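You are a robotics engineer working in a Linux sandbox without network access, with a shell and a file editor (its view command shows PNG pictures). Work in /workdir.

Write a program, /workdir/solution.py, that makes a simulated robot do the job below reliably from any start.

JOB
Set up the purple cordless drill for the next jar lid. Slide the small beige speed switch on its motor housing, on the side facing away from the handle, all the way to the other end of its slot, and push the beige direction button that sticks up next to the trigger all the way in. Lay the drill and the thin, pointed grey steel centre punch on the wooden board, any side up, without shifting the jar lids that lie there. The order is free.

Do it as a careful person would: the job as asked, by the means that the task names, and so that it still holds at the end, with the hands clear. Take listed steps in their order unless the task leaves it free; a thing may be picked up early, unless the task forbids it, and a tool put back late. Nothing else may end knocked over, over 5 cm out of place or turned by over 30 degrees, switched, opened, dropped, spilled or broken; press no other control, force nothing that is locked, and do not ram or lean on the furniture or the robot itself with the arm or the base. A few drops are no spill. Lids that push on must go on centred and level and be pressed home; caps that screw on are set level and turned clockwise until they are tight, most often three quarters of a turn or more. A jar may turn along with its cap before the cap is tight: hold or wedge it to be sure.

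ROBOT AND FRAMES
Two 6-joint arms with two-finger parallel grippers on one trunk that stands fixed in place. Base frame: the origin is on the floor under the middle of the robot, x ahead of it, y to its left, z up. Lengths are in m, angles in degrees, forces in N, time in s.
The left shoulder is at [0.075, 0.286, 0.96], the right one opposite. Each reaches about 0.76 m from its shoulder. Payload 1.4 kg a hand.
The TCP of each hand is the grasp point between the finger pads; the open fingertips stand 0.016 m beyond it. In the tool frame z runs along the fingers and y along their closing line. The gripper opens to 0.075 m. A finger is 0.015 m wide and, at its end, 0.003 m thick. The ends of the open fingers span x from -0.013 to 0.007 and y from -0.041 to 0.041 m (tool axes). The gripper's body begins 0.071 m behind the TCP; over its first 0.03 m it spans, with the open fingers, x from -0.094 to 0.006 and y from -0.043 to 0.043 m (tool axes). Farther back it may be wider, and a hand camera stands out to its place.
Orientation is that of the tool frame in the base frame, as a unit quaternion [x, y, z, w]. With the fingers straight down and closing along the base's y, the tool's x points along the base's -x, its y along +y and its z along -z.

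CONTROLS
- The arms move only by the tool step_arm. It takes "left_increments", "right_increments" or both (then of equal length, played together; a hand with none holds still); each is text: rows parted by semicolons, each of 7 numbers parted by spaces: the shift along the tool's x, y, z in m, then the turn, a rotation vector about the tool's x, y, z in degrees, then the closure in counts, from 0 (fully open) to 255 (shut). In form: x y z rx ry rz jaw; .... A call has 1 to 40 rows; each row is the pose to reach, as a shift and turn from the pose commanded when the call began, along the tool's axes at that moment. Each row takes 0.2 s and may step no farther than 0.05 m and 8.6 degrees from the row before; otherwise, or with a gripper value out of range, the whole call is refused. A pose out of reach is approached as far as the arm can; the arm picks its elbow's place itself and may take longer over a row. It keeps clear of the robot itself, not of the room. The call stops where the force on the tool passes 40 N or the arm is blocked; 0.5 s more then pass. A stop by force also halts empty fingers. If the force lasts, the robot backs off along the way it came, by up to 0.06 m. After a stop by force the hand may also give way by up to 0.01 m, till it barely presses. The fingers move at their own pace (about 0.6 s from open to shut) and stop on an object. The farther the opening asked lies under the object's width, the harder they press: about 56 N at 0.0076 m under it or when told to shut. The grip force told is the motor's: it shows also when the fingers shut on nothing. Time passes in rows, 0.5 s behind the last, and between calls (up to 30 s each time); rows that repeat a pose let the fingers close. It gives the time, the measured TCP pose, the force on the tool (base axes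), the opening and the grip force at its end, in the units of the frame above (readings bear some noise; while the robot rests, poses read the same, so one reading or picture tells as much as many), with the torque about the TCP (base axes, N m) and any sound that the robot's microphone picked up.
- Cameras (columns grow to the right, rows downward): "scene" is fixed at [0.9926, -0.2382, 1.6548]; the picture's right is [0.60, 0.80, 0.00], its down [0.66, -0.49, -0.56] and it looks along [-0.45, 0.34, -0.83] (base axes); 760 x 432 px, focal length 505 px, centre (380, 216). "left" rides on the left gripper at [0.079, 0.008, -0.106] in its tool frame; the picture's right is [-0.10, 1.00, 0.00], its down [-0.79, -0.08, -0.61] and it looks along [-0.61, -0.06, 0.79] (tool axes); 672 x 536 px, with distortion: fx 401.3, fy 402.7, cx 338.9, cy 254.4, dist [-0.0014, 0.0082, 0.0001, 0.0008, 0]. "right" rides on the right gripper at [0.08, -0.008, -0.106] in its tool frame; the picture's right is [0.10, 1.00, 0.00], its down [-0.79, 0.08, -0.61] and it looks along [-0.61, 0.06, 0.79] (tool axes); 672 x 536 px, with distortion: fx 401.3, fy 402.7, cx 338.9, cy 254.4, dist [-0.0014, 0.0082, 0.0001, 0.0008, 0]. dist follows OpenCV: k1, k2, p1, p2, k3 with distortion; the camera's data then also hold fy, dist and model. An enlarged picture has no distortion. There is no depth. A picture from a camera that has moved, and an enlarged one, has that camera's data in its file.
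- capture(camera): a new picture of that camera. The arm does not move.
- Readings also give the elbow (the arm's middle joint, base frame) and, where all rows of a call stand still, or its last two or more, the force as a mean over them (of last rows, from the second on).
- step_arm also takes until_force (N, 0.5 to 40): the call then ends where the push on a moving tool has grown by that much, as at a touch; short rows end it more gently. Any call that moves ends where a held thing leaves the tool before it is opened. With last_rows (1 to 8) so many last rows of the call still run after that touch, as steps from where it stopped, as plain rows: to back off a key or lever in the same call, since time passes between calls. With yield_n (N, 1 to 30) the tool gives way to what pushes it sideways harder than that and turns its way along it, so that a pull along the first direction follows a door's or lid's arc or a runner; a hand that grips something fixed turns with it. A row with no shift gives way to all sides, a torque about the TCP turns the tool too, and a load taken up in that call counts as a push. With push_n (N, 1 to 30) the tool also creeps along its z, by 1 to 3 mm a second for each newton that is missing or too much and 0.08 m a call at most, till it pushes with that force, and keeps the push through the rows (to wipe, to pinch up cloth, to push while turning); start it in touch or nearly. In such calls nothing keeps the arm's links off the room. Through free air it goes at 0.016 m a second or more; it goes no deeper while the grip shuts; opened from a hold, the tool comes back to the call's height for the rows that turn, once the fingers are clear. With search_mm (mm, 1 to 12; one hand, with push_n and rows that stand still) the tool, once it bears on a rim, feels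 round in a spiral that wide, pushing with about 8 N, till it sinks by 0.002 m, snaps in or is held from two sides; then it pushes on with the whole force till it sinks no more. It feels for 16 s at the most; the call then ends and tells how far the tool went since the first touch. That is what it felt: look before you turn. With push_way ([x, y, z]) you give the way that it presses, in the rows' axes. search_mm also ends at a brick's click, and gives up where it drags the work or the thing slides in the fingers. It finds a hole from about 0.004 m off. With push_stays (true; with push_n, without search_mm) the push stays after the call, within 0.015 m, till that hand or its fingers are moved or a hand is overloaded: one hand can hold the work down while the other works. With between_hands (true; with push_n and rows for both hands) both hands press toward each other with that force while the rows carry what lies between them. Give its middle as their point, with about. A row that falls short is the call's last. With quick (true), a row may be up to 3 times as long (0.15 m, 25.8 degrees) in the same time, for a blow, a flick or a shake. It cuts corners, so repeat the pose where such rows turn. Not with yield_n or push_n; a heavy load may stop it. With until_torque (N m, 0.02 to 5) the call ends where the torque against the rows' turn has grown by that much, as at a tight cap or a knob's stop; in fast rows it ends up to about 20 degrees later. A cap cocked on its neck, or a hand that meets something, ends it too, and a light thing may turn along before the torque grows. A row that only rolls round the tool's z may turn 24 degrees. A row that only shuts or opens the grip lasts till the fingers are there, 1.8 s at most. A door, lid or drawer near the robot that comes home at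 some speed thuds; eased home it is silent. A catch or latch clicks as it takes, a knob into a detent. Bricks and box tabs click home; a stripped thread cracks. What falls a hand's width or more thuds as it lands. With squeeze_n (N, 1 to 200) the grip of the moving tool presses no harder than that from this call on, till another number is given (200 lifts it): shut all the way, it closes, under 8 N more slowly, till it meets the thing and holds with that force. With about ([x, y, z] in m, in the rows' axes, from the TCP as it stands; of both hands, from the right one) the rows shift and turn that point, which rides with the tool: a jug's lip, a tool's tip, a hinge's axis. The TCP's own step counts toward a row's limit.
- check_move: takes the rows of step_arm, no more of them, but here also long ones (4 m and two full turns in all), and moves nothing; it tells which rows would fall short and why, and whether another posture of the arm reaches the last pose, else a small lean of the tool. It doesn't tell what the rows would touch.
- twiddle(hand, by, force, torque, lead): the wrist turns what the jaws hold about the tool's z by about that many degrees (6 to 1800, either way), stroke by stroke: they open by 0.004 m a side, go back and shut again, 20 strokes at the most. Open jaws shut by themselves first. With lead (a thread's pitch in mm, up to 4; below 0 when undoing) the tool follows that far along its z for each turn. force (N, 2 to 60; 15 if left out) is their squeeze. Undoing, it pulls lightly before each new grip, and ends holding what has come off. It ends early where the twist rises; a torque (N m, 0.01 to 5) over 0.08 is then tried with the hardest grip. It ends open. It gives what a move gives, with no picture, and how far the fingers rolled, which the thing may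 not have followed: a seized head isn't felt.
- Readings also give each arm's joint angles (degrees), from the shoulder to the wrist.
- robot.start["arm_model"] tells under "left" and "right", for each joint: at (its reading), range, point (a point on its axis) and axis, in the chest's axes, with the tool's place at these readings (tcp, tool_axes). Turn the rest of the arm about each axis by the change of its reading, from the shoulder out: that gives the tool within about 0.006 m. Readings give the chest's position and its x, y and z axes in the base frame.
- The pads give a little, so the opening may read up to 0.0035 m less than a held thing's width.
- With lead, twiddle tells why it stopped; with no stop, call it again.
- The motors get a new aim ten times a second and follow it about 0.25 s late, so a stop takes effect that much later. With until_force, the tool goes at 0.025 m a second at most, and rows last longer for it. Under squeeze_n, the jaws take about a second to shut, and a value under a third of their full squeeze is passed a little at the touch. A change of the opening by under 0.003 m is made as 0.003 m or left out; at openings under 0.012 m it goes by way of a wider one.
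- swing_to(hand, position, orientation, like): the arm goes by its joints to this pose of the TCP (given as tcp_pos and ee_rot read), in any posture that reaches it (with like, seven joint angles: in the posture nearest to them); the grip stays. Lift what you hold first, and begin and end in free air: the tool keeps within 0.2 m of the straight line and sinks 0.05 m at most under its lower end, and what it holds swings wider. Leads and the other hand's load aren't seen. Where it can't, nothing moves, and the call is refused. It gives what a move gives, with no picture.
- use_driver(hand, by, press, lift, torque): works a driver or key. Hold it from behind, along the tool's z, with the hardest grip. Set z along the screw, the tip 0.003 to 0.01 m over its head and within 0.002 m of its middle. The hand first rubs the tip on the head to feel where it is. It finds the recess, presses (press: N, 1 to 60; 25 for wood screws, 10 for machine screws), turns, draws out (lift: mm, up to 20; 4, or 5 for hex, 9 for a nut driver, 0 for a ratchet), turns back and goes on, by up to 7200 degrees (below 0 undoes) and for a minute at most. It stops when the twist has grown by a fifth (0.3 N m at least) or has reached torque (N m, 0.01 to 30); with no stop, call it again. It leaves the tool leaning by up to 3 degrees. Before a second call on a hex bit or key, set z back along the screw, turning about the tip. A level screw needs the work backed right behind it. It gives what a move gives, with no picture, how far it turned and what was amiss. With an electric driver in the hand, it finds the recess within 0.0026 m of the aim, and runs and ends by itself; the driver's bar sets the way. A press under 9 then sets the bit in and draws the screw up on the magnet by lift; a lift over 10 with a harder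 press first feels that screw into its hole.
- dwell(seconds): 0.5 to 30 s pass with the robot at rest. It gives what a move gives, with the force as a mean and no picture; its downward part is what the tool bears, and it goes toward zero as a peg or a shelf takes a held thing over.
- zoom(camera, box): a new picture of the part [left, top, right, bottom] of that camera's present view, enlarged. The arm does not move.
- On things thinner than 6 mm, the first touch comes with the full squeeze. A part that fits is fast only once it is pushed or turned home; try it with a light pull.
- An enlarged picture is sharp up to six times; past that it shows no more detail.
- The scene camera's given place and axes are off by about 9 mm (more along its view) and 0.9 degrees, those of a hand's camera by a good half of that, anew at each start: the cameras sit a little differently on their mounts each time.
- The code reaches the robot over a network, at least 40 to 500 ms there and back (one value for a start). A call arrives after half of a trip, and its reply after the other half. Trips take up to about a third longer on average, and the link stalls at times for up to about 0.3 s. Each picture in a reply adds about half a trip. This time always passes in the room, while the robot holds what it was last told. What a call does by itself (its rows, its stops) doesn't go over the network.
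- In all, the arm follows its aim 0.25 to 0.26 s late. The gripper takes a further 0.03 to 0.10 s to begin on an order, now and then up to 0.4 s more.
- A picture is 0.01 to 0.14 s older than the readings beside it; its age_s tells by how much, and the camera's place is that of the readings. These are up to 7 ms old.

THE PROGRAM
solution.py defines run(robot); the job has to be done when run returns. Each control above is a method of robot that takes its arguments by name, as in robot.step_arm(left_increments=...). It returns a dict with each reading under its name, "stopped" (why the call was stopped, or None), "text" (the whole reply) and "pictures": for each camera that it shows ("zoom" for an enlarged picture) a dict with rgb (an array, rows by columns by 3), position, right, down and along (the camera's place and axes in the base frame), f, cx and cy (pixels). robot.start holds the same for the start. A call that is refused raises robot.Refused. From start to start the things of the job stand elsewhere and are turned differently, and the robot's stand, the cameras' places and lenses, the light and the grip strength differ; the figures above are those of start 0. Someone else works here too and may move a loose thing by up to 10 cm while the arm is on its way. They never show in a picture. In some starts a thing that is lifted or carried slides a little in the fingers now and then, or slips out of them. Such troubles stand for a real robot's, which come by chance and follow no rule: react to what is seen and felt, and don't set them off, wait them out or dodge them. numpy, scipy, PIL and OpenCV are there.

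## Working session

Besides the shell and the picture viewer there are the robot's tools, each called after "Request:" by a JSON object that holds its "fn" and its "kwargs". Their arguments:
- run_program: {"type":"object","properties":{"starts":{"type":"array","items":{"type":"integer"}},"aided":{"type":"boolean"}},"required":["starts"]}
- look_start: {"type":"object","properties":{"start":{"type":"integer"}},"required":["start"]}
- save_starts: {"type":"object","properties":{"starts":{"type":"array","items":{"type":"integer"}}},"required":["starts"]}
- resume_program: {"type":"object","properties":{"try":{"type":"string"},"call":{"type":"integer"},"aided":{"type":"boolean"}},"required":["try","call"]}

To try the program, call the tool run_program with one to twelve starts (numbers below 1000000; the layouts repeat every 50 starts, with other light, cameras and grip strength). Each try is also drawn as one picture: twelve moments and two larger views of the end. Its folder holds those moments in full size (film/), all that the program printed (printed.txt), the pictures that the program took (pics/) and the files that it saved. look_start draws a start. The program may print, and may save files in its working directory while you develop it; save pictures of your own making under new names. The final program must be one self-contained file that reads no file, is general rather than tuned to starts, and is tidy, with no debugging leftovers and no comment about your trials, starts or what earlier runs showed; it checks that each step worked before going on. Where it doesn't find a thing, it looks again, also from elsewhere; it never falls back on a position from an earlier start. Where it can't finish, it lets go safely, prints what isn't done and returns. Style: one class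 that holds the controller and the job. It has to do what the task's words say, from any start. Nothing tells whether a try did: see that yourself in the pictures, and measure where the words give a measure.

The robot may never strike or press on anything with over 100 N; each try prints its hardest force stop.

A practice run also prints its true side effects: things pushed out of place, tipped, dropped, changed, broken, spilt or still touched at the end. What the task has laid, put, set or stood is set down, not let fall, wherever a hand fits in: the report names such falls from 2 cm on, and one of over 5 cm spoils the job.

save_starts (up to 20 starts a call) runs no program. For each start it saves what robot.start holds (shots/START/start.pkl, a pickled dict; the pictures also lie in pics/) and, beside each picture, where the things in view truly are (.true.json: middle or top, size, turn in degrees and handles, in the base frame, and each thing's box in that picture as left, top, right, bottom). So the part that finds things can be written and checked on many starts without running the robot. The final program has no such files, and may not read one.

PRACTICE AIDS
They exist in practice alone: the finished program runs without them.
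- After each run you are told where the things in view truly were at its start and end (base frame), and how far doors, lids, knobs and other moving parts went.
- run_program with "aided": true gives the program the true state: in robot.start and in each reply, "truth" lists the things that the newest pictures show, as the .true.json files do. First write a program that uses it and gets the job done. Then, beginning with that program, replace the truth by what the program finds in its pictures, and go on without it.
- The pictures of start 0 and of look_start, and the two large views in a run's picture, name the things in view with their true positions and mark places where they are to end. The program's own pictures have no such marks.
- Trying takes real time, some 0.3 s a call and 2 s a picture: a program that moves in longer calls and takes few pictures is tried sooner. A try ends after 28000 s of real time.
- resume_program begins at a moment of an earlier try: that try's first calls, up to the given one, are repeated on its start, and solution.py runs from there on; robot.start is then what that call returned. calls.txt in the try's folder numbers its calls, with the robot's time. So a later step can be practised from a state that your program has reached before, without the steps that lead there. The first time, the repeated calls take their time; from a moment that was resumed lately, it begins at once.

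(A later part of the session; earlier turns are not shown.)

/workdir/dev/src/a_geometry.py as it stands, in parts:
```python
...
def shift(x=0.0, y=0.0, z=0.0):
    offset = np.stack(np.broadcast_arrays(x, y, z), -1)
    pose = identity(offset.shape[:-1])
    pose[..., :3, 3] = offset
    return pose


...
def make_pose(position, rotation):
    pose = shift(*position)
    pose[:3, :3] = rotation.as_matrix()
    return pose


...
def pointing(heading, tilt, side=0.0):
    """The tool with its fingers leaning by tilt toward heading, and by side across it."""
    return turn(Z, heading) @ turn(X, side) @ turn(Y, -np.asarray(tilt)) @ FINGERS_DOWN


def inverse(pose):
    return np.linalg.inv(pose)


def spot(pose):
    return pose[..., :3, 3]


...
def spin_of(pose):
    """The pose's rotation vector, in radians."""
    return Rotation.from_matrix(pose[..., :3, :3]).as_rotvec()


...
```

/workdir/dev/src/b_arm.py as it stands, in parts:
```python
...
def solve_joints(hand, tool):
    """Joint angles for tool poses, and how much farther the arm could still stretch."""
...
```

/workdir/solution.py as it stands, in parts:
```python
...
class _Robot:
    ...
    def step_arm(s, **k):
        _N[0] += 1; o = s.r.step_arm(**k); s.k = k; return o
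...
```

Request:
{"fn": "run_program", "kwargs": {"starts": [4,1,32,19,7,40], "aided": true}}

```text
start 4: the program ran to its end; ended at 910 s after 419 calls; force stops 0; side effects: none; picture: runs/019_start4/film.png
truly, at the start (base frame, m): drill speed switch middle [0.633, -0.249, 0.793], slid to 0.0 (shut 0.0, open 0.009); drill direction switch middle [0.682, -0.212, 0.797], slid to 0.004 (shut -0.004, open 0.004); cordless drill middle [0.707, -0.195, 0.793], turned 135.0 degrees; backing board top [0.609, 0.208, 0.793], turned 40.0 degrees; centre punch middle [0.53, -0.034, 0.765], turned 90.0 degrees; pine backing board middle [0.647, 0.241, 0.776], turned 40.0 degrees; chalk marker middle [0.389, 0.363, 0.768], turned -41.0 degrees; tall chalkboard sticker middle [0.304, 0.39, 0.761], turned -49.0 degrees; oval chalkboard sticker middle [0.257, 0.426, 0.761], turned -49.0 degrees; marker cap middle [0.422, 0.401, 0.768], turned -41.0 degrees; sticker card middle [0.332, 0.453, 0.76], turned -49.0 degrees; oval chalkboard sticker middle [0.293, 0.457, 0.761], turned -49.0 degrees
truly, at the end (base frame, m): drill speed switch middle [0.635, 0.111, 0.826], slid to 0.009 (shut 0.0, open 0.009); cordless drill middle [0.565, 0.168, 0.826], turned -126.0 degrees; centre punch middle [0.598, 0.273, 0.798], turned 136.0 degrees; pine backing board middle [0.647, 0.24, 0.776], turned 40.0 degrees; oval chalkboard sticker middle [0.257, 0.426, 0.761], turned -49.0 degrees; oval chalkboard sticker middle [0.293, 0.457, 0.761], turned -49.0 degrees; sticker card middle [0.332, 0.453, 0.76], turned -49.0 degrees; tall chalkboard sticker middle [0.304, 0.39, 0.761], turned -49.0 degrees; long chalkboard sticker middle [0.347, 0.464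, 0.761], turned -49.0 degrees; binder cover middle [0.176, 0.644, 0.792], turned to -0.0 degrees (shut 0.0, open 100.0); square chalkboard sticker middle [0.36, 0.516, 0.761], turned -49.0 degrees; punched card page middle [0.18, 0.641, 0.764], turned -39.0 degrees; punched card page middle [0.18, 0.641, 0.763], turned -39.0 degrees; punched card page middle [0.18, 0.641, 0.763], turned -39.0 degrees; ring binder middle [0.177, 0.643, 0.774], turned -39.0 degrees; oval chalkboard sticker middle [0.398, 0.47, 0.761], turned -49.0 degrees
truly, parts that move: drill speed switch slides from 0 (shut) to 9 (open) mm: 0 at the start, 0 to 9 on the way, 9 at the end; drill direction switch slides from -4 (shut) to 4 (open) mm: 4 at the start, -4 to 4 on the way, -4 at the end; binder cover turns from 0 (shut) to 100 (open) degrees: -0 at the start, -0 to -0 on the way, -0 at the end; binder spine turns from 0 (shut) to 88 (open) degrees: -0 at the start, -0 to -0 on the way, -0 at the end; drill chuck turns from 0 (shut) to 360 (open) degrees: -0 at the start, -0.1 to -0 on the way, -0.1 at the end; drill trigger slides from 0 (shut) to 7 (open) mm: -0 at the start, -0 to -0 on the way, -0 at the end; binder rings turns from 0 (shut) to 35 (open) degrees: -0 at the start, -0 to -0 on the way, -0 at the end
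[6] carry punch left G0 s0 t38>38 up54 c10 to [605 270 798] -50
Trouble: can't make out the left fingertips.
[17] carry punch left G0 s0 t38>38 up66 c10 to [624 285 798] 40
Trouble: can't make out the left fingertips.
[28] carry punch left G0 s0 t38>38 up66 c10 to [624 285 798] 40
Trouble: can't make out the left fingertips.
[39] carry punch left G0 s0 t38>38 up66 c10 to [624 285 798] 40
Trouble: can't make out the left fingertips.
[50] carry punch left G0 s0 t38>38 up66 c10 to [624 285 798] 40
Trouble: can't make out the left fingertips.
[61] carry punch left G0 s0 t38>38 up54 c10 to [606 270 798] -50
Trouble: can't make out the left fingertips.
[72] carry punch left G0 s0 t38>38 up66 c10 to [624 285 798] 40
Trouble: the punch isn't where it was seen.
[90] carry punch left G0 s0 t30>30 up66 c11 to [616 294 798] 30
Trouble: the left hand stays 32 mm off its aim.
[100] carry punch left G0 s12 t15>15 up54 c12 to [598 279 798] -50
[140] carry drill right G180 s0 t38>38 up0 c7 to [ 606 -178  793] 135
[177] carry drill right G-102 s0 t30>20 up102 c8 to [380  60 793] -156
[208] press_button
[240] slide_switch
[292] carry drill left G78 s0 t35>35 up66 c6 to [578 153 826] -130
[345] carry punch left G0 s0 t30>30 up42 c8 to [589 271 798] -30
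Trouble: the punch isn't where it was seen.
[384] carry punch left G0 s0 t15>15 up30 c8 to [572 273 798] -10
Trouble: the punch isn't where it was seen.
[405] carry punch left G180 s-12 t0>0 up30 c11 to [609 304 798] -80
Trouble: the punch isn't where it was seen.
[414] carry punch left G180 s0 t30>30 up90 c11 to [613 261 798] 150
Trouble: the punch isn't where it was seen.
Not done: lay the punch on the board.
calls 419 cpu 169

start 1: the program ran to its end; ended at 655 s after 221 calls; force stops 0; side effects: none; picture: runs/019_start1/film.png
truly, at the start (base frame, m): drill speed switch middle [0.527, -0.214, 0.793], slid to 0.0 (shut 0.0, open 0.009); cordless drill middle [0.601, -0.16, 0.793], turned 135.0 degrees; backing board top [0.446, 0.253, 0.793], turned -37.0 degrees; centre punch middle [0.202, 0.034, 0.765], turned -50.0 degrees; pine backing board middle [0.487, 0.223, 0.776], turned -37.0 degrees; screw band middle [0.515, 0.151, 0.801], turned 24.0 degrees; drilled jar lid middle [0.515, 0.151, 0.796], turned 24.0 degrees; chalk marker middle [0.283, 0.398, 0.768], turned -41.0 degrees; drill chuck middle [0.489, -0.134, 0.793], turned to -0.0 degrees (shut 0.0, open 360.0); tall chalkboard sticker middle [0.198, 0.425, 0.761], turned -49.0 degrees; marker cap middle [0.316, 0.437, 0.768], turned -41.0 degrees
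truly, at the end (base frame, m): cordless drill middle [0.601, -0.16, 0.793], turned 135.0 degrees; backing board top [0.446, 0.253, 0.793], turned -37.0 degrees; centre punch middle [0.49, 0.255, 0.798], turned 33.0 degrees; pine backing board middle [0.487, 0.223, 0.776], turned -37.0 degrees; drill chuck middle [0.489, -0.134, 0.793], turned to -0.0 degrees (shut 0.0, open 360.0); oval chalkboard sticker middle [0.187, 0.492, 0.761], turned -49.0 degrees; oval chalkboard sticker middle [0.151, 0.461, 0.761], turned -49.0 degrees; sticker card middle [0.226, 0.488, 0.76], turned -49.0 degrees; long chalkboard sticker middle [0.241, 0.5, 0.761], turned -49.0 degrees; binder cover middle [0.07, 0.679, 0.792], turned to -0.0 degrees (shut 0.0, open 100.0); square chalkboard sticker middle [0.254, 0.551, 0.761], turned -49.0 degrees; tall chalkboard sticker middle [0.198, 0.425, 0.761], turned -49.0 degrees; oval chalkboard sticker middle [0.292, 0.506, 0.761], turned -49.0 degrees; punched card page middle [0.074, 0.676, 0.764], turned -39.0 degrees; ring binder middle [0.071, 0.679, 0.774], turned -39.0 degrees; chalk marker middle [0.283, 0.398, 0.768], turned -41.0 degrees
truly, parts that move: drill speed switch slides from 0 (shut) to 9 (open) mm: 0 at the start, 0 to 0 on the way, 0 at the end; drill chuck turns from 0 (shut) to 360 (open) degrees: -0 at the start, -0 to -0 on the way, -0 at the end; binder cover turns from 0 (shut) to 100 (open) degrees: -0 at the start, -0 to -0 on the way, -0 at the end; drill trigger slides from 0 (shut) to 7 (open) mm: -0 at the start, -0 to -0 on the way, -0 at the end
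[6] carry punch left G180 s-12 t0>0 up30 c11 to [510 262 798] -147
[37] carry drill right G-102 s0 t30>10 up102 c8 to [400 -60 793] -168
Trouble: can't make out the right fingertips.
[48] carry drill right G-102 s0 t30>10 up102 c8 to [400 -60 793] -168
Trouble: can't make out the right fingertips.
[59] carry drill right G-102 s0 t30>10 up102 c8 to [400 -60 793] -168
Trouble: can't make out the right fingertips.
[70] carry drill right G-102 s0 t30>10 up102 c8 to [400 -60 793] -168
Trouble: can't make out the right fingertips.
[81] carry drill right G-102 s0 t30>10 up102 c8 to [400 -60 793] -168
Trouble: can't make out the right fingertips.
[92] carry drill right G-102 s0 t30>10 up102 c8 to [400 -60 793] -168
Trouble: can't make out the right fingertips.
[103] carry drill right G-102 s0 t30>10 up102 c8 to [400 -60 793] -168
Trouble: can't make out the right fingertips.
[114] carry drill right G-102 s0 t30>10 up102 c8 to [400 -60 793] -168
Trouble: can't make out the right fingertips.
[125] carry drill right G-102 s0 t30>10 up102 c8 to [400 -60 793] -168
Trouble: can't make out the right fingertips.
[136] carry drill right G-102 s0 t30>10 up102 c8 to [400 -60 793] -168
Trouble: can't make out the right fingertips.
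[147] carry drill right G-102 s0 t30>10 up102 c8 to [400 -60 793] -168
Trouble: can't make out the right fingertips.
[158] carry drill right G-102 s0 t30>10 up102 c8 to [400 -60 793] -168
Trouble: can't make out the right fingertips.
[169] carry drill right G-102 s0 t30>10 up102 c8 to [400 -60 793] -168
Trouble: can't make out the right fingertips.
[180] carry drill right G-102 s0 t30>10 up102 c8 to [400 -60 793] -168
Trouble: can't make out the right fingertips.
[191] carry drill right G-102 s0 t30>10 up102 c8 to [400 -60 793] -168
Trouble: can't make out the right fingertips.
[202] carry drill right G-102 s0 t30>10 up102 c8 to [400 -60 793] -168
Trouble: can't make out the right fingertips.
[213] carry drill right G-102 s0 t30>10 up102 c8 to [400 -60 793] -168
Trouble: can't make out the right fingertips.
Not done: slide the speed switch, push the direction button, lay the drill on the board.
calls 221 cpu 93

start 32: the program ran to its end; ended at 1158 s after 827 calls; force stops 0; side effects: drill on the floor; pack on the floor; pack was pushed out of place; pack came off; drill was dropped, not set down; pack was dropped, not set down; picture: runs/019_start32/film.png
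truly, at the start (base frame, m): drill speed switch middle [0.598, -0.284, 0.793], slid to 0.0 (shut 0.0, open 0.009); drill direction switch middle [0.647, -0.247, 0.797], slid to 0.004 (shut -0.004, open 0.004); cordless drill middle [0.672, -0.23, 0.793], turned 135.0 degrees; backing board top [0.554, 0.037, 0.793], turned 128.0 degrees; centre punch middle [0.258, 0.021, 0.765], turned 13.0 degrees; pine backing board middle [0.522, 0.075, 0.776], turned 128.0 degrees; screw band middle [0.376, 0.159, 0.801], turned -157.0 degrees; pilot-holed jar lid middle [0.376, 0.159, 0.796], turned -157.0 degrees; drill chuck middle [0.56, -0.204, 0.793], turned to -0.0 degrees (shut 0.0, open 360.0); screw band middle [0.513, 0.152, 0.801], turned -171.0 degrees; drilled jar lid middle [0.513, 0.152, 0.796], turned -171.0 degrees; chalk marker middle [0.354, 0.328, 0.768], turned -41.0 degrees; drill trigger middle [0.648, -0.222, 0.793], slid to -0.0 (shut 0.0, open 0.007)
truly, at the end (base frame, m): cordless drill middle [0.854, -0.849, 0.028], turned -9.0 degrees; backing board top [0.554, 0.037, 0.793], turned 128.0 degrees; centre punch middle [0.442, 0.048, 0.798], turned 68.0 degrees; pine backing board middle [0.522, 0.075, 0.776], turned 128.0 degrees; binder cover middle [0.14, 0.609, 0.792], turned to -0.0 degrees (shut 0.0, open 100.0); ring binder middle [0.141, 0.608, 0.774], turned -39.0 degrees; binder spine middle [0.072, 0.664, 0.776], turned to -0.0 degrees (shut 0.0, open 88.0); oval chalkboard sticker middle [0.257, 0.422, 0.761], turned -49.0 degrees; oval chalkboard sticker middle [0.221, 0.39, 0.761], turned -49.0 degrees; square chalkboard sticker middle [0.324, 0.481, 0.761], turned -49.0 degrees; sticker card middle [0.297, 0.417, 0.76],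 turned -49.0 degrees; long chalkboard sticker middle [0.312, 0.429, 0.761], turned -49.0 degrees; tall chalkboard sticker middle [0.269, 0.354, 0.761], turned -49.0 degrees; oval chalkboard sticker middle [0.362, 0.435, 0.761], turned -49.0 degrees; chalk marker middle [0.414, 0.57, 0.768], turned -122.0 degrees; chalk marker middle [0.354, 0.328, 0.768], turned -41.0 degrees
truly, parts that move: drill speed switch slides from 0 (shut) to 9 (open) mm: 0 at the start, 0 to 0 on the way, 0 at the end; drill direction switch slides from -4 (shut) to 4 (open) mm: 4 at the start, 4 to 4 on the way, 4 at the end; drill chuck turns from 0 (shut) to 360 (open) degrees: -0 at the start, -9.2 to -0 on the way, -9.2 at the end; drill trigger slides from 0 (shut) to 7 (open) mm: -0 at the start, -0 to -0 on the way, -0 at the end; binder cover turns from 0 (shut) to 100 (open) degrees: -0 at the start, -0 to -0 on the way, -0 at the end; binder spine turns from 0 (shut) to 88 (open) degrees: -0 at the start, -0 to -0 on the way, -0 at the end; clippers handle turns from 0 (shut) to 20 (open) degrees: 20 at the start, 20 to 20 on the way, 20 at the end
[5] carry punch left G180 s0 t0>0 up66 c9 to [453  80 798] -112
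Trouble: can't find the punch.
Trouble: can't find the punch.
Trouble: can't find the punch.
Trouble: can't find the punch.
Trouble: can't find the punch.
Trouble: can't find the punch.
Trouble: can't find the punch.
[392] carry drill right G180 s0 t20>20 up0 c6 to [ 609 -257  793] 134
Trouble: can't find the punch.
Trouble: can't find the punch.
Trouble: can't find the punch.
[564] carry drill right G-102 s0 t30>38 up90 c11 to [532 -41 826] -172
Trouble: can't find the drill and the punch.
Trouble: can't find the drill.
Trouble: can't find the drill.
Trouble: can't find the drill.
Trouble: can't find the drill and the punch.
Not done: slide the speed switch, push the direction button.
calls 827 cpu 206

start 19: the program ran to its end; ended at 430 s after 240 calls; force stops 0; side effects: none; picture: runs/019_start19/film.png
truly, at the start (base frame, m): drill speed switch middle [0.222, -0.524, 0.793], slid to 0.0 (shut 0.0, open 0.009); drill direction switch middle [0.283, -0.532, 0.797], slid to 0.004 (shut -0.004, open 0.004); cordless drill middle [0.312, -0.538, 0.793], turned 90.0 degrees; backing board top [0.59, -0.172, 0.793], turned -106.0 degrees; centre punch middle [0.201, -0.058, 0.765], turned 92.0 degrees; pine backing board middle [0.577, -0.22, 0.776], turned -106.0 degrees; drill chuck middle [0.251, -0.441, 0.793], turned to -0.0 degrees (shut 0.0, open 360.0); chalk marker middle [0.482, 0.081, 0.768], turned -86.0 degrees; drill trigger middle [0.301, -0.515, 0.793], slid to -0.0 (shut 0.0, open 0.007); tall chalkboard sticker middle [0.441, 0.16, 0.761], turned -94.0 degrees; screw band middle [0.52, -0.272, 0.801], turned -44.0 degrees; drilled jar lid middle [0.52, -0.272, 0.796], turned -44.0 degrees; marker cap middle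 [0.532, 0.085, 0.768], turned -86.0 degrees; oval chalkboard sticker middle [0.433, 0.22, 0.761], turned -94.0 degrees; battery pack middle [0.409, -0.544, 0.793], turned 90.0 degrees; sticker card middle [0.505, 0.185, 0.76], turned -94.0 degrees
truly, at the end (base frame, m): drill speed switch middle [0.222, -0.524, 0.793], slid to 0.0 (shut 0.0, open 0.009); drill direction switch middle [0.283, -0.532, 0.797], slid to 0.004 (shut -0.004, open 0.004); cordless drill middle [0.312, -0.538, 0.793], turned 90.0 degrees; backing board top [0.59, -0.172, 0.793], turned -106.0 degrees; centre punch middle [0.201, -0.058, 0.765], turned 92.0 degrees; pine backing board middle [0.577, -0.22, 0.776], turned -106.0 degrees; drill chuck middle [0.251, -0.441, 0.793], turned to -0.0 degrees (shut 0.0, open 360.0); wood shaving middle [0.493, -0.303, 0.794], turned 174.0 degrees; drill trigger middle [0.301, -0.515, 0.793], slid to -0.0 (shut 0.0, open 0.007); screw band middle [0.52, -0.272, 0.801], turned -44.0 degrees; drilled jar lid middle [0.52, -0.272, 0.796], turned -44.0 degrees; metal shaving middle [0.51, -0.376, 0.794], turned 35.0 degrees; battery pack middle [0.409, -0.544, 0.793], turned 90.0 degrees; screw band middle [0.595, -0.388, 0.801], turned -30.0 degrees; pilot-holed jar lid middle [0.595, -0.388, 0.796], turned -30.0 degrees; chalk marker middle [0.482, 0.081, 0.768], turned -86.0 degrees
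truly, parts that move: drill speed switch slides from 0 (shut) to 9 (open) mm: 0 at the start, 0 to 0 on the way, 0 at the end; drill direction switch slides from -4 (shut) to 4 (open) mm: 4 at the start, 4 to 4 on the way, 4 at the end; drill chuck turns from 0 (shut) to 360 (open) degrees: -0 at the start, -0 to -0 on the way, -0 at the end; drill trigger slides from 0 (shut) to 7 (open) mm: -0 at the start, -0 to -0 on the way, -0 at the end; binder cover turns from 0 (shut) to 100 (open) degrees: -0 at the start, -0 to -0 on the way, -0 at the end; binder spine turns from 0 (shut) to 88 (open) degrees: -0 at the start, -0 to -0 on the way, -0 at the end
[16] carry punch left G180 s0 t38>38 up30 c13 to [565 -56 798] 175
Trouble: the punch isn't where it was seen.
[27] carry punch left G180 s0 t38>38 up30 c14 to [565 -56 798] 175
Trouble: the punch isn't where it was seen.
[36] carry punch left G180 s0 t38>38 up30 c14 to [565 -56 798] 175
Trouble: the punch isn't where it was seen.
[45] carry punch left G180 s0 t38>38 up30 c15 to [565 -56 798] 175
Trouble: the punch isn't where it was seen.
[54] carry punch left G180 s-12 t38>38 up42 c15 to [565 -56 798] -175
Trouble: the punch isn't where it was seen.
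[74] carry punch left G180 s0 t38>38 up30 c15 to [565 -56 798] 175
Trouble: the punch isn't where it was seen.
[100] carry punch left G180 s-12 t38>38 up42 c16 to [565 -56 798] -175
Trouble: the punch isn't where it was seen.
[109] carry punch left G180 s0 t38>38 up30 c16 to [565 -56 798] 175
Trouble: the punch isn't where it was seen.
[118] carry punch left G180 s-12 t38>38 up42 c16 to [565 -56 798] -175
Trouble: the punch isn't where it was seen.
[127] carry punch left G180 s0 t38>38 up30 c17 to [565 -56 798] 175
Trouble: the punch isn't where it was seen.
[136] carry punch left G180 s-12 t30>30 up30 c17 to [554 -53 798] 175
Trouble: the punch isn't where it was seen.
[145] carry punch left G180 s-12 t30>30 up30 c18 to [554 -53 798] 175
Trouble: the punch isn't where it was seen.
[154] carry punch left G180 s-12 t38>38 up42 c18 to [565 -56 798] -175
Trouble: the punch isn't where it was seen.
[163] carry punch left G180 s0 t38>38 up30 c18 to [565 -56 798] 175
Trouble: the punch isn't where it was seen.
[183] carry punch left G180 s0 t38>38 up30 c19 to [565 -56 798] 175
Trouble: the punch isn't where it was seen.
[192] carry punch left G180 s-12 t30>30 up30 c19 to [554 -53 798] 175
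Trouble: the punch isn't where it was seen.
[212] carry punch left G180 s-12 t30>30 up30 c19 to [554 -53 798] 175
Trouble: the punch isn't where it was seen.
[232] carry punch right G180 s24 t0>0 up66 c17 to [ 607 -267  798] 115
Trouble: can't make out the right fingertips.
Not done: slide the speed switch, push the direction button, lay the drill on the board, lay the punch on the board.
calls 240 cpu 98

start 7: the program ran to its end; ended at 1130 s after 464 calls; force stops 3, the hardest at 45 N; side effects: none; picture: runs/019_start7/film.png
truly, at the start (base frame, m): drill speed switch middle [0.598, -0.214, 0.793], slid to 0.0 (shut 0.0, open 0.009); drill direction switch middle [0.647, -0.176, 0.797], slid to 0.004 (shut -0.004, open 0.004); cordless drill middle [0.672, -0.16, 0.793], turned 135.0 degrees; backing board top [0.62, 0.179, 0.793], turned 34.0 degrees; centre punch middle [0.402, 0.014, 0.765], turned 158.0 degrees; pine backing board middle [0.661, 0.208, 0.776], turned 34.0 degrees; drill chuck middle [0.56, -0.134, 0.793], turned to -0.0 degrees (shut 0.0, open 360.0); drill trigger middle [0.648, -0.151, 0.793], slid to -0.0 (shut 0.0, open 0.007)
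truly, at the end (base frame, m): drill speed switch middle [0.537, 0.066, 0.826], slid to 0.0 (shut 0.0, open 0.009); cordless drill middle [0.532, 0.157, 0.826], turned -168.0 degrees; backing board top [0.62, 0.179, 0.793], turned 35.0 degrees; centre punch middle [0.635, 0.273, 0.798], turned -176.0 degrees; pine backing board middle [0.661, 0.208, 0.776], turned 35.0 degrees; battery pack middle [0.518, 0.254, 0.826], turned -170.0 degrees; metal shaving middle [0.602, 0.206, 0.794], turned 104.0 degrees; metal shaving middle [0.6, 0.201, 0.794], turned 34.0 degrees; drill chuck middle [0.45, 0.077, 0.826], turned to -0.2 degrees (shut 0.0, open 360.0); screw band middle [0.738, 0.212, 0.801], turned 96.0 degrees; drilled jar lid middle [0.738, 0.212, 0.796], turned 96.0 degrees; chalk marker middle [0.354, 0.398, 0.768], turned -41.0 degrees; screw band middle [0.755, 0.349, 0.801], turned 110.0 degrees; pilot-holed jar lid middle [0.755, 0.349, 0.796], turned 110.0 degrees; wood shaving middle [0.778, 0.218, 0.794], turned -45.0 degrees; tall chalkboard sticker middle [0.269, 0.425, 0.761], turned -49.0 degrees
truly, parts that move: drill speed switch slides from 0 (shut) to 9 (open) mm: 0 at the start, 0 to 0 on the way, 0 at the end; drill direction switch slides from -4 (shut) to 4 (open) mm: 4 at the start, -4 to 4 on the way, -4 at the end; drill chuck turns from 0 (shut) to 360 (open) degrees: -0 at the start, -0.2 to -0 on the way, -0.2 at the end; drill trigger slides from 0 (shut) to 7 (open) mm: -0 at the start, -0 to -0 on the way, -0 at the end; clippers handle turns from 0 (shut) to 20 (open) degrees: 20 at the start, 20 to 20 on the way, 20 at the end; binder cover turns from 0 (shut) to 100 (open) degrees: -0 at the start, -0 to -0 on the way, -0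 at the end; binder rings turns from 0 (shut) to 35 (open) degrees: -0 at the start, -0 to -0 on the way, -0 at the end; binder spine turns from 0 (shut) to 88 (open) degrees: -0 at the start, -0 to -0 on the way, -0 at the end
[5] carry punch left G0 s0 t30>30 up42 c8 to [628 273 798] 5
[37] carry drill right G180 s0 t30>30 up0 c6 to [ 589 -163  793] 135
[60] carry drill right G-102 s0 t30>10 up102 c8 to [380  40 793] -156
[79] press_button
[101] slide_switch
solution.py:728: RuntimeWarning: Mean of empty slice
  contrast = [np.nanmean(profile[on]) - np.nanmean(profile[~on]) for on in on_plate]
Trouble: can't see the speed switch.
[130] slide_switch
Trouble: can't see the speed switch.
[160] carry drill left G0 s0 t0>0 up0 c5 to [345  47 793] -141
[179] slide_switch
Trouble: can't see the speed switch.
[207] carry drill left G0 s0 t0>0 up0 c6 to [341  90 793] -128
[230] slide_switch
Trouble: can't see the speed switch.
[258] slide_switch
Trouble: can't see the speed switch.
[285] carry drill left G78 s0 t20>35 up66 c12 to [533 135 826] -165
[306] slide_switch
Trouble: can't see the speed switch.
[333] slide_switch
Trouble: can't see the speed switch.
[360] slide_switch
Trouble: can't see the speed switch.
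[385] slide_switch
Trouble: can't see the speed switch.
[415] slide_switch
Trouble: can't see the speed switch.
[442] slide_switch
Trouble: can't see the speed switch.
Not done: slide the speed switch.
calls 464 cpu 177

start 40: the program ran to its end; ended at 422 s after 194 calls; force stops 0; side effects: none; picture: runs/019_start40/film.png
truly, at the start (base frame, m): drill speed switch middle [0.598, -0.284, 0.793], slid to 0.0 (shut 0.0, open 0.009); cordless drill middle [0.672, -0.231, 0.793], turned 135.0 degrees; backing board top [0.579, 0.207, 0.793], turned -66.0 degrees; centre punch middle [0.381, -0.036, 0.765], turned 34.0 degrees; pine backing board middle [0.6, 0.162, 0.776], turned -66.0 degrees; chalk marker middle [0.354, 0.327, 0.768], turned -41.0 degrees; tall chalkboard sticker middle [0.269, 0.354, 0.761], turned -49.0 degrees; screw band middle [0.59, 0.085, 0.801], turned -5.0 degrees; drilled jar lid middle [0.59, 0.085, 0.796], turned -5.0 degrees; marker cap middle [0.387, 0.366, 0.768], turned -41.0 degrees; oval chalkboard sticker middle [0.221, 0.39, 0.761], turned -49.0 degrees; sticker card middle [0.297, 0.417, 0.76], turned -49.0 degrees; oval chalkboard sticker middle [0.257, 0.422, 0.761], turned -49.0 degrees; long chalkboard sticker middle [0.312, 0.429, 0.761], turned -49.0 degrees; oval chalkboard sticker middle [0.362, 0.435, 0.761], turned -49.0 degrees
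truly, at the end (base frame, m): drill speed switch middle [0.625, 0.314, 0.826], slid to 0.009 (shut 0.0, open 0.009); drill direction switch middle [0.574, 0.281, 0.822], slid to -0.004 (shut -0.004, open 0.004); cordless drill middle [0.546, 0.27, 0.826], turned -57.0 degrees; backing board top [0.579, 0.207, 0.793], turned -66.0 degrees; centre punch middle [0.547, 0.158, 0.798], turned 54.0 degrees; pine backing board middle [0.6, 0.162, 0.776], turned -66.0 degrees; binder cover middle [0.141, 0.609, 0.792], turned to -0.0 degrees (shut 0.0, open 100.0); punched card page middle [0.145, 0.605, 0.764], turned -39.0 degrees; ring binder middle [0.141, 0.608, 0.774], turned -39.0 degrees; oval chalkboard sticker middle [0.257, 0.422, 0.761], turned -49.0 degrees; oval chalkboard sticker middle [0.221, 0.39, 0.761], turned -49.0 degrees; square chalkboard sticker middle [0.324, 0.48, 0.761], turned -49.0 degrees; sticker card middle [0.297, 0.417, 0.76], turned -49.0 degrees; long chalkboard sticker middle [0.312, 0.429, 0.761], turned -49.0 degrees; tall chalkboard sticker middle [0.269, 0.354, 0.761], turned -49.0 degrees; oval chalkboard sticker middle [0.362, 0.435, 0.761], turned -49.0 degrees
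truly, parts that move: drill speed switch slides from 0 (shut) to 9 (open) mm: 0 at the start, 0 to 9 on the way, 9 at the end; binder cover turns from 0 (shut) to 100 (open) degrees: -0 at the start, -0 to -0 on the way, -0 at the end; drill chuck turns from 0 (shut) to 360 (open) degrees: -0 at the start, -0.1 to -0 on the way, -0.1 at the end; drill trigger slides from 0 (shut) to 7 (open) mm: -0 at the start, -0 to -0 on the way, -0 at the end; drill direction switch slides from -4 (shut) to 4 (open) mm: 4 at the start, -4 to 4 on the way, -4 at the end
[5] carry punch left G0 s0 t-10>-10 up42 c8 to [553 172 798] -126
[34] carry drill right G180 s0 t20>20 up0 c6 to [ 566 -210  793] 135
[58] carry drill right G-102 s0 t20>10 up90 c7 to [400 -20 793] -168
[81] press_button
[104] slide_switch
Trouble: can't see the speed switch.
[134] slide_switch
[172] carry drill left G78 s0 t42>35 up90 c10 to [558 279 826] -56
The job is done.
calls 194 cpu 62
```

```bash
cd /workdir
awk '/carry drill right G180/,/SURVEY/' runs/019_start32/detail.txt | cut -c1-170 | head -60; echo ......; awk '/carry drill right G-102/,0' runs/019_start32/detail.txt | cut -c1-200 | head -50
```

```text
== carry drill right G180 s0 t20>20 up0 c6 to [ 609 -257  793] 134
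  travel
  # 393 r at [ 299 -341  920] err [-1 -1  0] [0 0 0] F [2.2, -1.8, 1.8] w 0.075   
  # 394 capture right D=([672, -230, 793], 135.0, 90) P=([442, 48, 798], 68.0, 30) B=([522, 75, 776], 128.0, 0) sw=0.0
  tips q 0.75 [ 7.1 -4.  -3.4]
  travel
  # 395 r at [ 299 -260  920] err [-1  0  0] [0 0 0] F [-2.1, -2.3, -1.4] w 0.075   
  # 396 capture right D=([672, -230, 793], 135.0, 90) P=([442, 48, 798], 68.0, 30) B=([522, 75, 776], 128.0, 0) sw=0.0
  tips q 0.74 [ 7.3 -3.6 -3.4]
  travel
  # 397 r at [ 304 -298  920] err [4 2 0] [0 0 0] F [2.8, -0.3, 0.2] w 0.075   
  # 398 capture right D=([672, -230, 793], 135.0, 90) P=([442, 48, 798], 68.0, 30) B=([522, 75, 776], 128.0, 0) sw=0.0
  tips q 0.78 [ 6.9 -4.1 -3.1]
  travel
  # 399 r at [ 558 -215  895] err [ 0 -5  5] [-1  0  1] F [8.1, 1.3, 1.9] w 0.075   
  # 400 r at [ 557 -208  890] err [-1  2 -1] [0 0 0] F [-4.5, -1.7, -0.2] w 0.075   
  # 401 capture right D=([672, -230, 793], 135.0, 90) P=([442, 48, 798], 68.0, 30) B=([522, 75, 776], 128.0, 0) sw=0.0 bt=0.004 tr=-0.0
  fit drill q 0.51 seen 0.83 moved [ 0  6 -8] [1.4 2.2 0.7] at [ 669 -230  785]
  # 402 r at [ 574 -220  835] err [-2  1  0] [0 0 0] F [-2.1, 0.5, 1.2] w 0.075   
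  # 403 capture right D=([672, -230, 793], 135.0, 90) P=([442, 48, 798], 68.0, 30) B=([522, 75, 776], 128.0, 0) sw=0.0 bt=0.004 tr=-0.0
  fit drill q 0.53 seen 0.68 moved [ 1 -4  0] [-0.2 -0.5 -0.2] at [ 674 -236  790]
  # 404 r at [ 588 -234  792] err [1 1 0] [0 0 0] F [-6.3, -1.0, 0.8] w 0.075   
  # 405 r at [ 588 -234  791] err [ 0  0 -1] [0 0 0] F [-3.6, 0.6, 0.9] w 0.0493   
  bear 0 2
  # 406 r at [ 530 -254  791] err [ 7  0 -5] [-1 -1 -1] F [10.9, 3.4, -1.4] w 0.0493   
  bear 2 3
  # 407 r at [ 529 -254  791] err [  7   0 -13] [-1 -1 -1] F [9.2, 3.3, -4.5] w 0.0493   
  withdraw
  touch_down
  # 408 r at [ 529 -254  790] err [ 7  0 -9] [-1 -1 -1] F [5.3, 2.4, -1.0] w 0.0493   
  # 409 r at [ 529 -254  790] err [ 7  0 -4] [-1 -1 -1] F [6.4, 2.1, 1.5] w 0.0493   
  # 410 r at [ 529 -254  790] err [7 0 1] [-1 -1 -1] F [6.7, 1.2, 2.3] w 0.0493   
  # 411 r at [ 529 -254  790] err [7 0 6] [-1 -1 -1] F [4.1, 1.1, 3.5] w 0.0493   
  # 412 r at [ 529 -254  789] err [ 7  0 10] [-1 -1 -1] F [5.4, 2.3, 7.9] w 0.0493   
  # 413 r at [ 530 -254  790] err [0 0 3] [0 0 0] F [1.8, 2.3, 2.5] w 0.0493   
  # 414 r at [ 530 -255  785] err [ 0 -1 -1] [0 0 0] F [-1.3, 0.3, 0.6] w 0.075   
  # 415 r at [ 503 -235  867] err [  0  -4 -12] [0 1 0] F [4.3, 1.1, -1.1] w 0.075   
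  travel
  travel
  # 416 r at [ 142 -526 1033] err [ 0 -1  3] [0 0 0] F [1.0, -1.1, 0.1] w 0.075   
  # 417 capture scene D=([614, -248, 793], 136.0, 90) P=([442, 48, 798], 68.0, 30) B=([522, 75, 776], 128.0, 0) sw=0.0 bt=0.004
  board q 0.90 seen 1.00 [ 4 -3 -3]
  punch? q 0.04 seen 1.00 [447  57 798]
  punch? q -0.02 seen 1.00 [471 288 765]
  punch? q -0.09 seen 1.00 [316 166 765]
  punch? q 0.08 seen 1.00 [409 240 765]
  punch? q -0.30 seen 1.00 [ 728 -556  765]
  punch? q -0.39 seen 1.00 [356 125 798]
  punch? q -0.20 seen 1.00 [ 586 -693  765]
  punch? q -0.36 seen 1.00 [701  66 798]
  travel
  # 426 l at [ -39  513 1032] err [ 2 -4  2] [0 0 0] F [3.3, -3.5, -3.2] w 0.075   
  travel
  # 427 r at [ -40 -515 1030] err [2 3 0] [ 0  1 -1] F [1.9, 0.9, 0.0] w 0.075   
  # 428 capture scene D=([614, -248, 793], 136.0, 90) P=([442, 48, 798], 68.0, 30) B=([522, 75, 776], 128.0, 0) sw=0.0 bt=0.004
  punch? q 0.02 seen 1.00 [447  58 798]
  punch? q -0.02 seen 1.00 [477 293 765]
  punch? q -0.06 seen 1.00 [316 167 765]
  punch? q 0.04 seen 1.00 [398 231 765]
  punch? q -0.30 seen 1.00 [ 728 -556  765]
......
== carry drill right G-102 s0 t30>38 up90 c11 to [532 -41 826] -172
  travel
  # 565 r at [ 596 -274  887] err [ 3 -4 10] [1 0 0] F [2.4, -0.8, 0.7] w 0.075   
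  # 566 r at [ 596 -273  879] err [ 3 -2  1] [0 0 0] F [2.4, 0.1, 1.6] w 0.075   
  # 567 capture right D=([614, -248, 793], 136.0, 90) P=([442, 48, 798], 68.0, 30) B=([522, 75, 776], 128.0, 0) bt=0.004 tr=-0.0
  fit drill q 0.47 seen 0.51 moved [ 3  9 -3] [1.6 0.8 1.2] at [ 614 -245  790]
  # 568 r at [ 614 -250  822] err [-6 -2 -4] [ 0  1 -1] F [-10.9, -0.4, 0.3] w 0.075   
  # 569 r at [ 623 -247  826] err [2 1 0] [ 0 -1  0] F [-8.8, -0.7, 0.8] w 0.075   
  # 570 capture right D=([614, -248, 793], 136.0, 90) P=([442, 48, 798], 68.0, 30) B=([522, 75, 776], 128.0, 0) bt=0.004 tr=-0.0
  fit drill q 0.54 seen 0.47 moved [-1 -2 -1] [-2.   1.9 -0.1] at [ 614 -249  788]
  # 571 r at [ 640 -233  788] err [1 3 3] [0 0 0] F [-2.2, 0.7, 1.4] w 0.075   
  # 572 r at [ 638 -234  784] err [-1  1 -1] [0 0 0] F [1.5, -0.1, 0.8] w 0.075   
  # 573 r at [ 640 -236  784] err [ 1 -2 -1] [1 0 0] F [-3.2, -1.8, 1.3] w 0.042   
  bear 0 2
  # 574 r at [ 632 -212  862] err [  85 -209 -104] [24 15 40] F [4.5, -0.3, -10.1] w 0.042  REACH 
  # 575 capture scene D=([613, -232, 845], 138.0, 65) P=([442, 48, 798], 68.0, 30) B=([522, 75, 776], 128.0, 0) bt=0.004 tr=-0.0
  board q 0.93 seen 0.96 [ 1 -1 -2]
  bear 2 3
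  # 576 r at [ 617 -216  786] err [  80 -201  -45] [25  6 39] F [-0.6, 0.1, -0.4] w 0.0415   
  withdraw
  touch_down
  # 577 r at [ 617 -216  786] err [  80 -202  -40] [25  6 39] F [0.9, -0.1, -0.2] w 0.0415   
  # 578 r at [ 617 -215  785] err [  80 -200  -36] [25  5 39] F [2.3, -1.2, 3.5] w 0.0415   
  # 579 r at [ 618 -215  785] err [  80 -201  -31] [25  5 39] F [10.0, 0.7, 5.4] w 0.0415   
  # 580 r at [ 618 -215  784] err [  80 -201  -27] [25  5 39] F [4.7, -1.6, 5.9] w 0.0415   
  # 581 r at [ 618 -215  784] err [  80 -201  -22] [25  5 39] F [5.4, -1.8, 8.3] w 0.0415   
  # 582 r at [ 618 -215  783] err [  80 -201  -18] [25  4 39] F [4.8, -1.7, 9.5] w 0.0415   
  # 583 r at [ 618 -215  783] err [  80 -201  -13] [25  4 39] F [3.9, -2.0, 10.9] w 0.0415   
  # 584 r at [ 618 -215  783] err [  80 -201   -9] [25  4 39] F [0.1, -2.8, 10.9] w 0.0415   
  # 585 r at [ 618 -215  782] err [  80 -201   -4] [25  3 39] F [-2.8, -2.6, 13.3] w 0.0415   
  # 586 r at [ 618 -215  782] err [  80 -201    1] [25  3 39] F [-0.7, -2.6, 14.9] w 0.0415   
  # 587 r at [ 622 -214  781] err [  84 -199    5] [26  2 39] F [-1.4, -2.3, 13.5] w 0.0415   
  # 588 r at [ 622 -214  781] err [  85 -200   10] [26  2 39] F [-3.4, -3.3, 15.5] w 0.0415   
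  # 589 r at [ 563 -391  773] err [ -59 -177   -5] [23 -4 35] F [2.4, -2.7, 5.5] w 0.0415   
  # 590 r at [ 538 -416  763] err [ -84 -202  -15] [28  2 38] F [-1.5, -1.9, 1.9] w 0.0747   
  # 591 r at [ 306 -446  846] err [-180  -37   -2] [28  4 36] F [5.7, -2.6, -1.0] w 0.0745   
  travel
  travel
  # 592 r at [ 140 -523 1030] err [-2  2  0] [1 0 1] F [1.2, 2.3, -1.3] w 0.0745   
  # 593 capture scene D=([854, -849, 28], -9.0, 95) P=([442, 48, 798], 68.0, 30) B=([522, 75, 776], 128.0, 0) bt=0.004
  board q 0.89 seen 1.00 [ 4 -3 -3]
  punch? q -0.01 seen 1.00 [447  59 798]
  punch? q -0.03 seen 1.00 [475 292 765]
  punch? q -0.06 seen 1.00 [316 166 765]
  punch? q 0.05 seen 1.00 [406 237 765]
  punch? q -0.31 seen 1.00 [ 728 -556  765]
  punch? q -0.39 seen 1.00 [356 122 798]
  punch? q -0.21 seen 1.00 [ 586 -690  765]
  punch? q -0.35 seen 1.00 [702  65 798]
  travel
```

View /workdir/runs/019_start32/film.png

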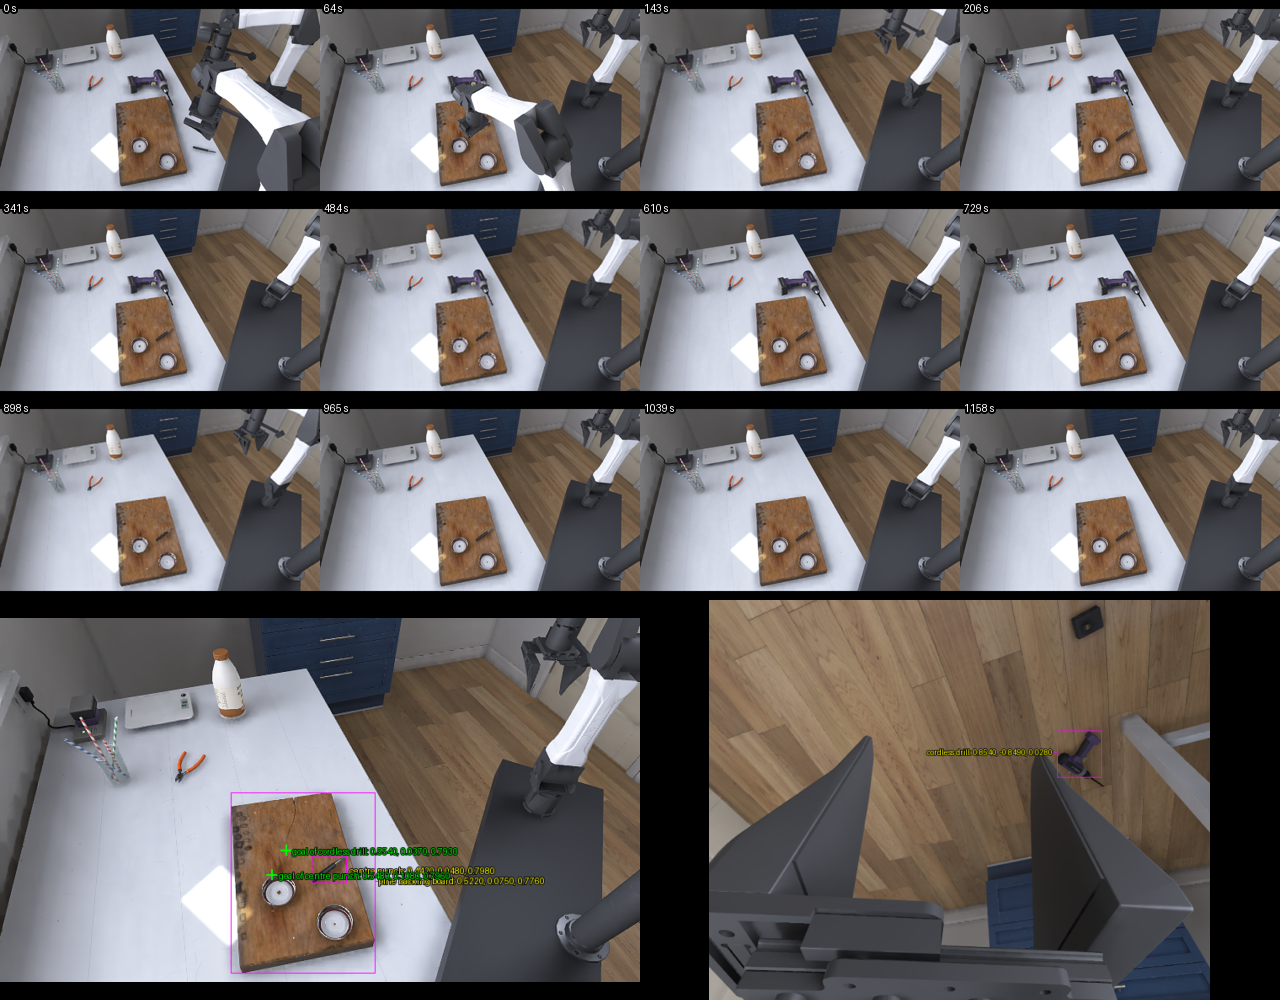

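```bash
cd /workdir/dev; cat src/a_geometry.py src/b_arm.py > ../solution.py; cat >> ../solution.py <<'E'
np.set_printoptions(precision=1,suppress=True,linewidth=170)
def run(robot):
    st={'o':robot.start}
    def tool(): o=st['o']; return make_pose(o['right_tcp_pos'],Rotation.from_quat(o['right_ee_rot']))
    def rows(cmd,poses):
        s=inverse(cmd)@poses
        return '; '.join(' '.join(f'{v:.5f}' for v in r)+' 0' for r in np.c_[spot(s),np.degrees(spin_of(s))])
    def show(tag,cmd):
        t=tool(); print(tag,'at',1000*spot(t),'err',1000*spot(t-cmd),np.degrees(spin_of(inverse(cmd)@t)),'stretch cmd %.1f tool %.1f'%(1000*solve_joints('right',cmd)[1],1000*solve_joints('right',t)[1]),st['o']['right_joint angles'],'|',st['o']['text'].split('\n')[0][:330] if 'reach' in st['o']['text'] else '')
    for tilt in (30,0):
        cmd=shift(0.55 if tilt else 0.48,-0.24,0.95)@pointing(30,tilt)
        st['o']=robot.swing_to(hand='right',position=spot(cmd).tolist(),orientation=Rotation.from_matrix(cmd[:3,:3]).as_quat().tolist()); show('swing',cmd)
        P=shift(x=np.arange(1,21)*0.008)@cmd
        print(1000*solve_joints('right',P)[1])
        print(robot.check_move(right_increments=rows(cmd,P))['text'][:400])
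        W=np.concatenate([P,P[::-1][1:]])
        st['o']=robot.step_arm(right_increments=rows(cmd,W)); show('out',P[-1]); print([l for l in st['o']['text'].split('\n') if 'reach' in l or 'short' in l], st['o']['stopped'])
        t=tool(); st['o']=robot.step_arm(right_increments='0 0 0 0 0 0 0'); show('zero',t)
        W=shift(x=-np.arange(1,6)*0.02)@t; st['o']=robot.step_arm(right_increments=rows(t,W)); show('back',W[-1])
E
```

```text
(no output)
```

Request:
{"fn": "run_program", "kwargs": {"starts": [7], "aided": true}}

```text
start 7: the program ran to its end; ended at 13 s after 10 calls; force stops 0; side effects: none; picture: runs/020_start7/film.png
truly, at the start (base frame, m): drill speed switch middle [0.598, -0.214, 0.793], slid to 0.0 (shut 0.0, open 0.009); drill direction switch middle [0.647, -0.176, 0.797], slid to 0.004 (shut -0.004, open 0.004); cordless drill middle [0.672, -0.16, 0.793], turned 135.0 degrees; backing board top [0.62, 0.179, 0.793], turned 34.0 degrees; centre punch middle [0.402, 0.014, 0.765], turned 158.0 degrees; pine backing board middle [0.661, 0.208, 0.776], turned 34.0 degrees; drill chuck middle [0.56, -0.134, 0.793], turned to -0.0 degrees (shut 0.0, open 360.0); drill trigger middle [0.648, -0.151, 0.793], slid to -0.0 (shut 0.0, open 0.007)
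truly, at the end (base frame, m): drill direction switch middle [0.647, -0.176, 0.797], slid to 0.004 (shut -0.004, open 0.004); cordless drill middle [0.672, -0.16, 0.793], turned 135.0 degrees; backing board top [0.62, 0.179, 0.793], turned 34.0 degrees; centre punch middle [0.402, 0.014, 0.765], turned 158.0 degrees; pine backing board middle [0.661, 0.208, 0.776], turned 34.0 degrees; drill chuck middle [0.56, -0.134, 0.793], turned to -0.0 degrees (shut 0.0, open 360.0); drill trigger middle [0.648, -0.151, 0.793], slid to -0.0 (shut 0.0, open 0.007); battery pack middle [0.745, -0.096, 0.793], turned 135.0 degrees
truly, parts that move: drill speed switch slides from 0 (shut) to 9 (open) mm: 0 at the start, 0 to 0 on the way, 0 at the end; drill direction switch slides from -4 (shut) to 4 (open) mm: 4 at the start, 4 to 4 on the way, 4 at the end; drill chuck turns from 0 (shut) to 360 (open) degrees: -0 at the start, -0 to -0 on the way, -0 at the end; drill trigger slides from 0 (shut) to 7 (open) mm: -0 at the start, -0 to -0 on the way, -0 at the end
swing at [ 549.6 -238.8  953.1] err [-0.4  1.2  3.1] [ 0.5 -0.4 -0. ] stretch cmd 60.5 tool 61.5 [5.0, 32.9, 0.0, 70.3, 48.6, 78.1, -21.8] | 
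[ 53.5  46.5  39.4  32.3  25.2  18.   10.8   3.6  -3.6 -10.8 -18.1 -25.4 -32.7 -40.  -47.3 -54.7 -62.1 -69.5 -76.9 -84.3]
right hand would fall short: row 9, 10, 11, 12, 13, 14, 15, 16, 17, 18, 19, 20 (row 9: the arm can't take that pose from this posture; short by 0.004 m and 0.0 degrees; no clear posture reaches the last pose from here)
out at [ 618.5 -246.2  954.8] err [-91.5  -6.2   4.8] [ 1.  -0.2  0.8] stretch cmd -84.3 tool -0.2 [3.6, 63.2, 0.0, 15.5, 73.4, 78.0, -22.3] | t: 4.1
["right hand out of reach, approached as far as the arm can: row 9 (row 9: the arm can't take that pose from this posture; short by 0.004 m and 0.0 degrees)"] None
zero at [ 618.1 -244.   954.6] err [-0.4  2.2 -0.2] [-0.2 -0.  -0.2] stretch cmd -0.2 tool 0.1 [3.9, 63.3, 0.0, 15.3, 73.4, 78.0, -22.3] | 
back at [ 516.7 -243.8  944.7] err [ -1.8   2.4 -10.1] [-1.2  1.  -0.7] stretch cmd 87.5 tool 88.7 [4.7, 26.3, 0.0, 81.9, 45.2, 77.8, -22.2] | 
swing at [ 491.1 -239.3  946. ] err [11.1  0.7 -4. ] [ 1.1 -3.6 -0.2] stretch cmd 14.9 tool 20.0 [10.0, 47.0, 0.0, 45.7, 83.5, 89.8, -20.2] | 
[   7.9    0.8   -6.2  -13.3  -20.4  -27.6  -34.8  -41.9  -49.2  -56.4  -63.6  -70.9  -78.2  -85.5  -92.8 -100.2 -107.5 -114.9 -122.3 -129.7]
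right hand would fall short: row 1, 2, 3, 4, 5, 6, 7, 8, 9, 10, 11, 12, 13, 14, 15, 16, 17, 18, 19, 20 (row 1: joint 4 at its end (1 is at the shoulder); short by 0.006 m and 0.0 degrees; no clear posture reaches the last pose from here)
out at [ 498.8 -237.3  948.9] err [-141.2    2.7   -1.1] [ 1.6 -5.  -0.2] stretch cmd -129.7 tool 17.0 [10.0, 47.8, 0.0, 43.4, 83.5, 89.8, -20.2] | t: 9.9
['right hand out of reach, approached as far as the arm can: row 1 (row 1: joint 4 at its end (1 is at the shoulder); short by 0.006 m and 0.0 degrees)'] None
zero at [ 498.8 -237.3  948.9] err [0. 0. 0.] [0. 0. 0.] stretch cmd 17.0 tool 17.0 [10.0, 47.8, 0.0, 43.4, 83.5, 89.8, -20.2] | 
back at [ 381.3 -240.7  953.2] err [-17.5  -3.4   4.3] [-2.   5.3 -0.1] stretch cmd 101.4 tool 95.7 [12.7, 21.9, 0.0, 84.6, 74.0, 89.7, -17.6] |
```

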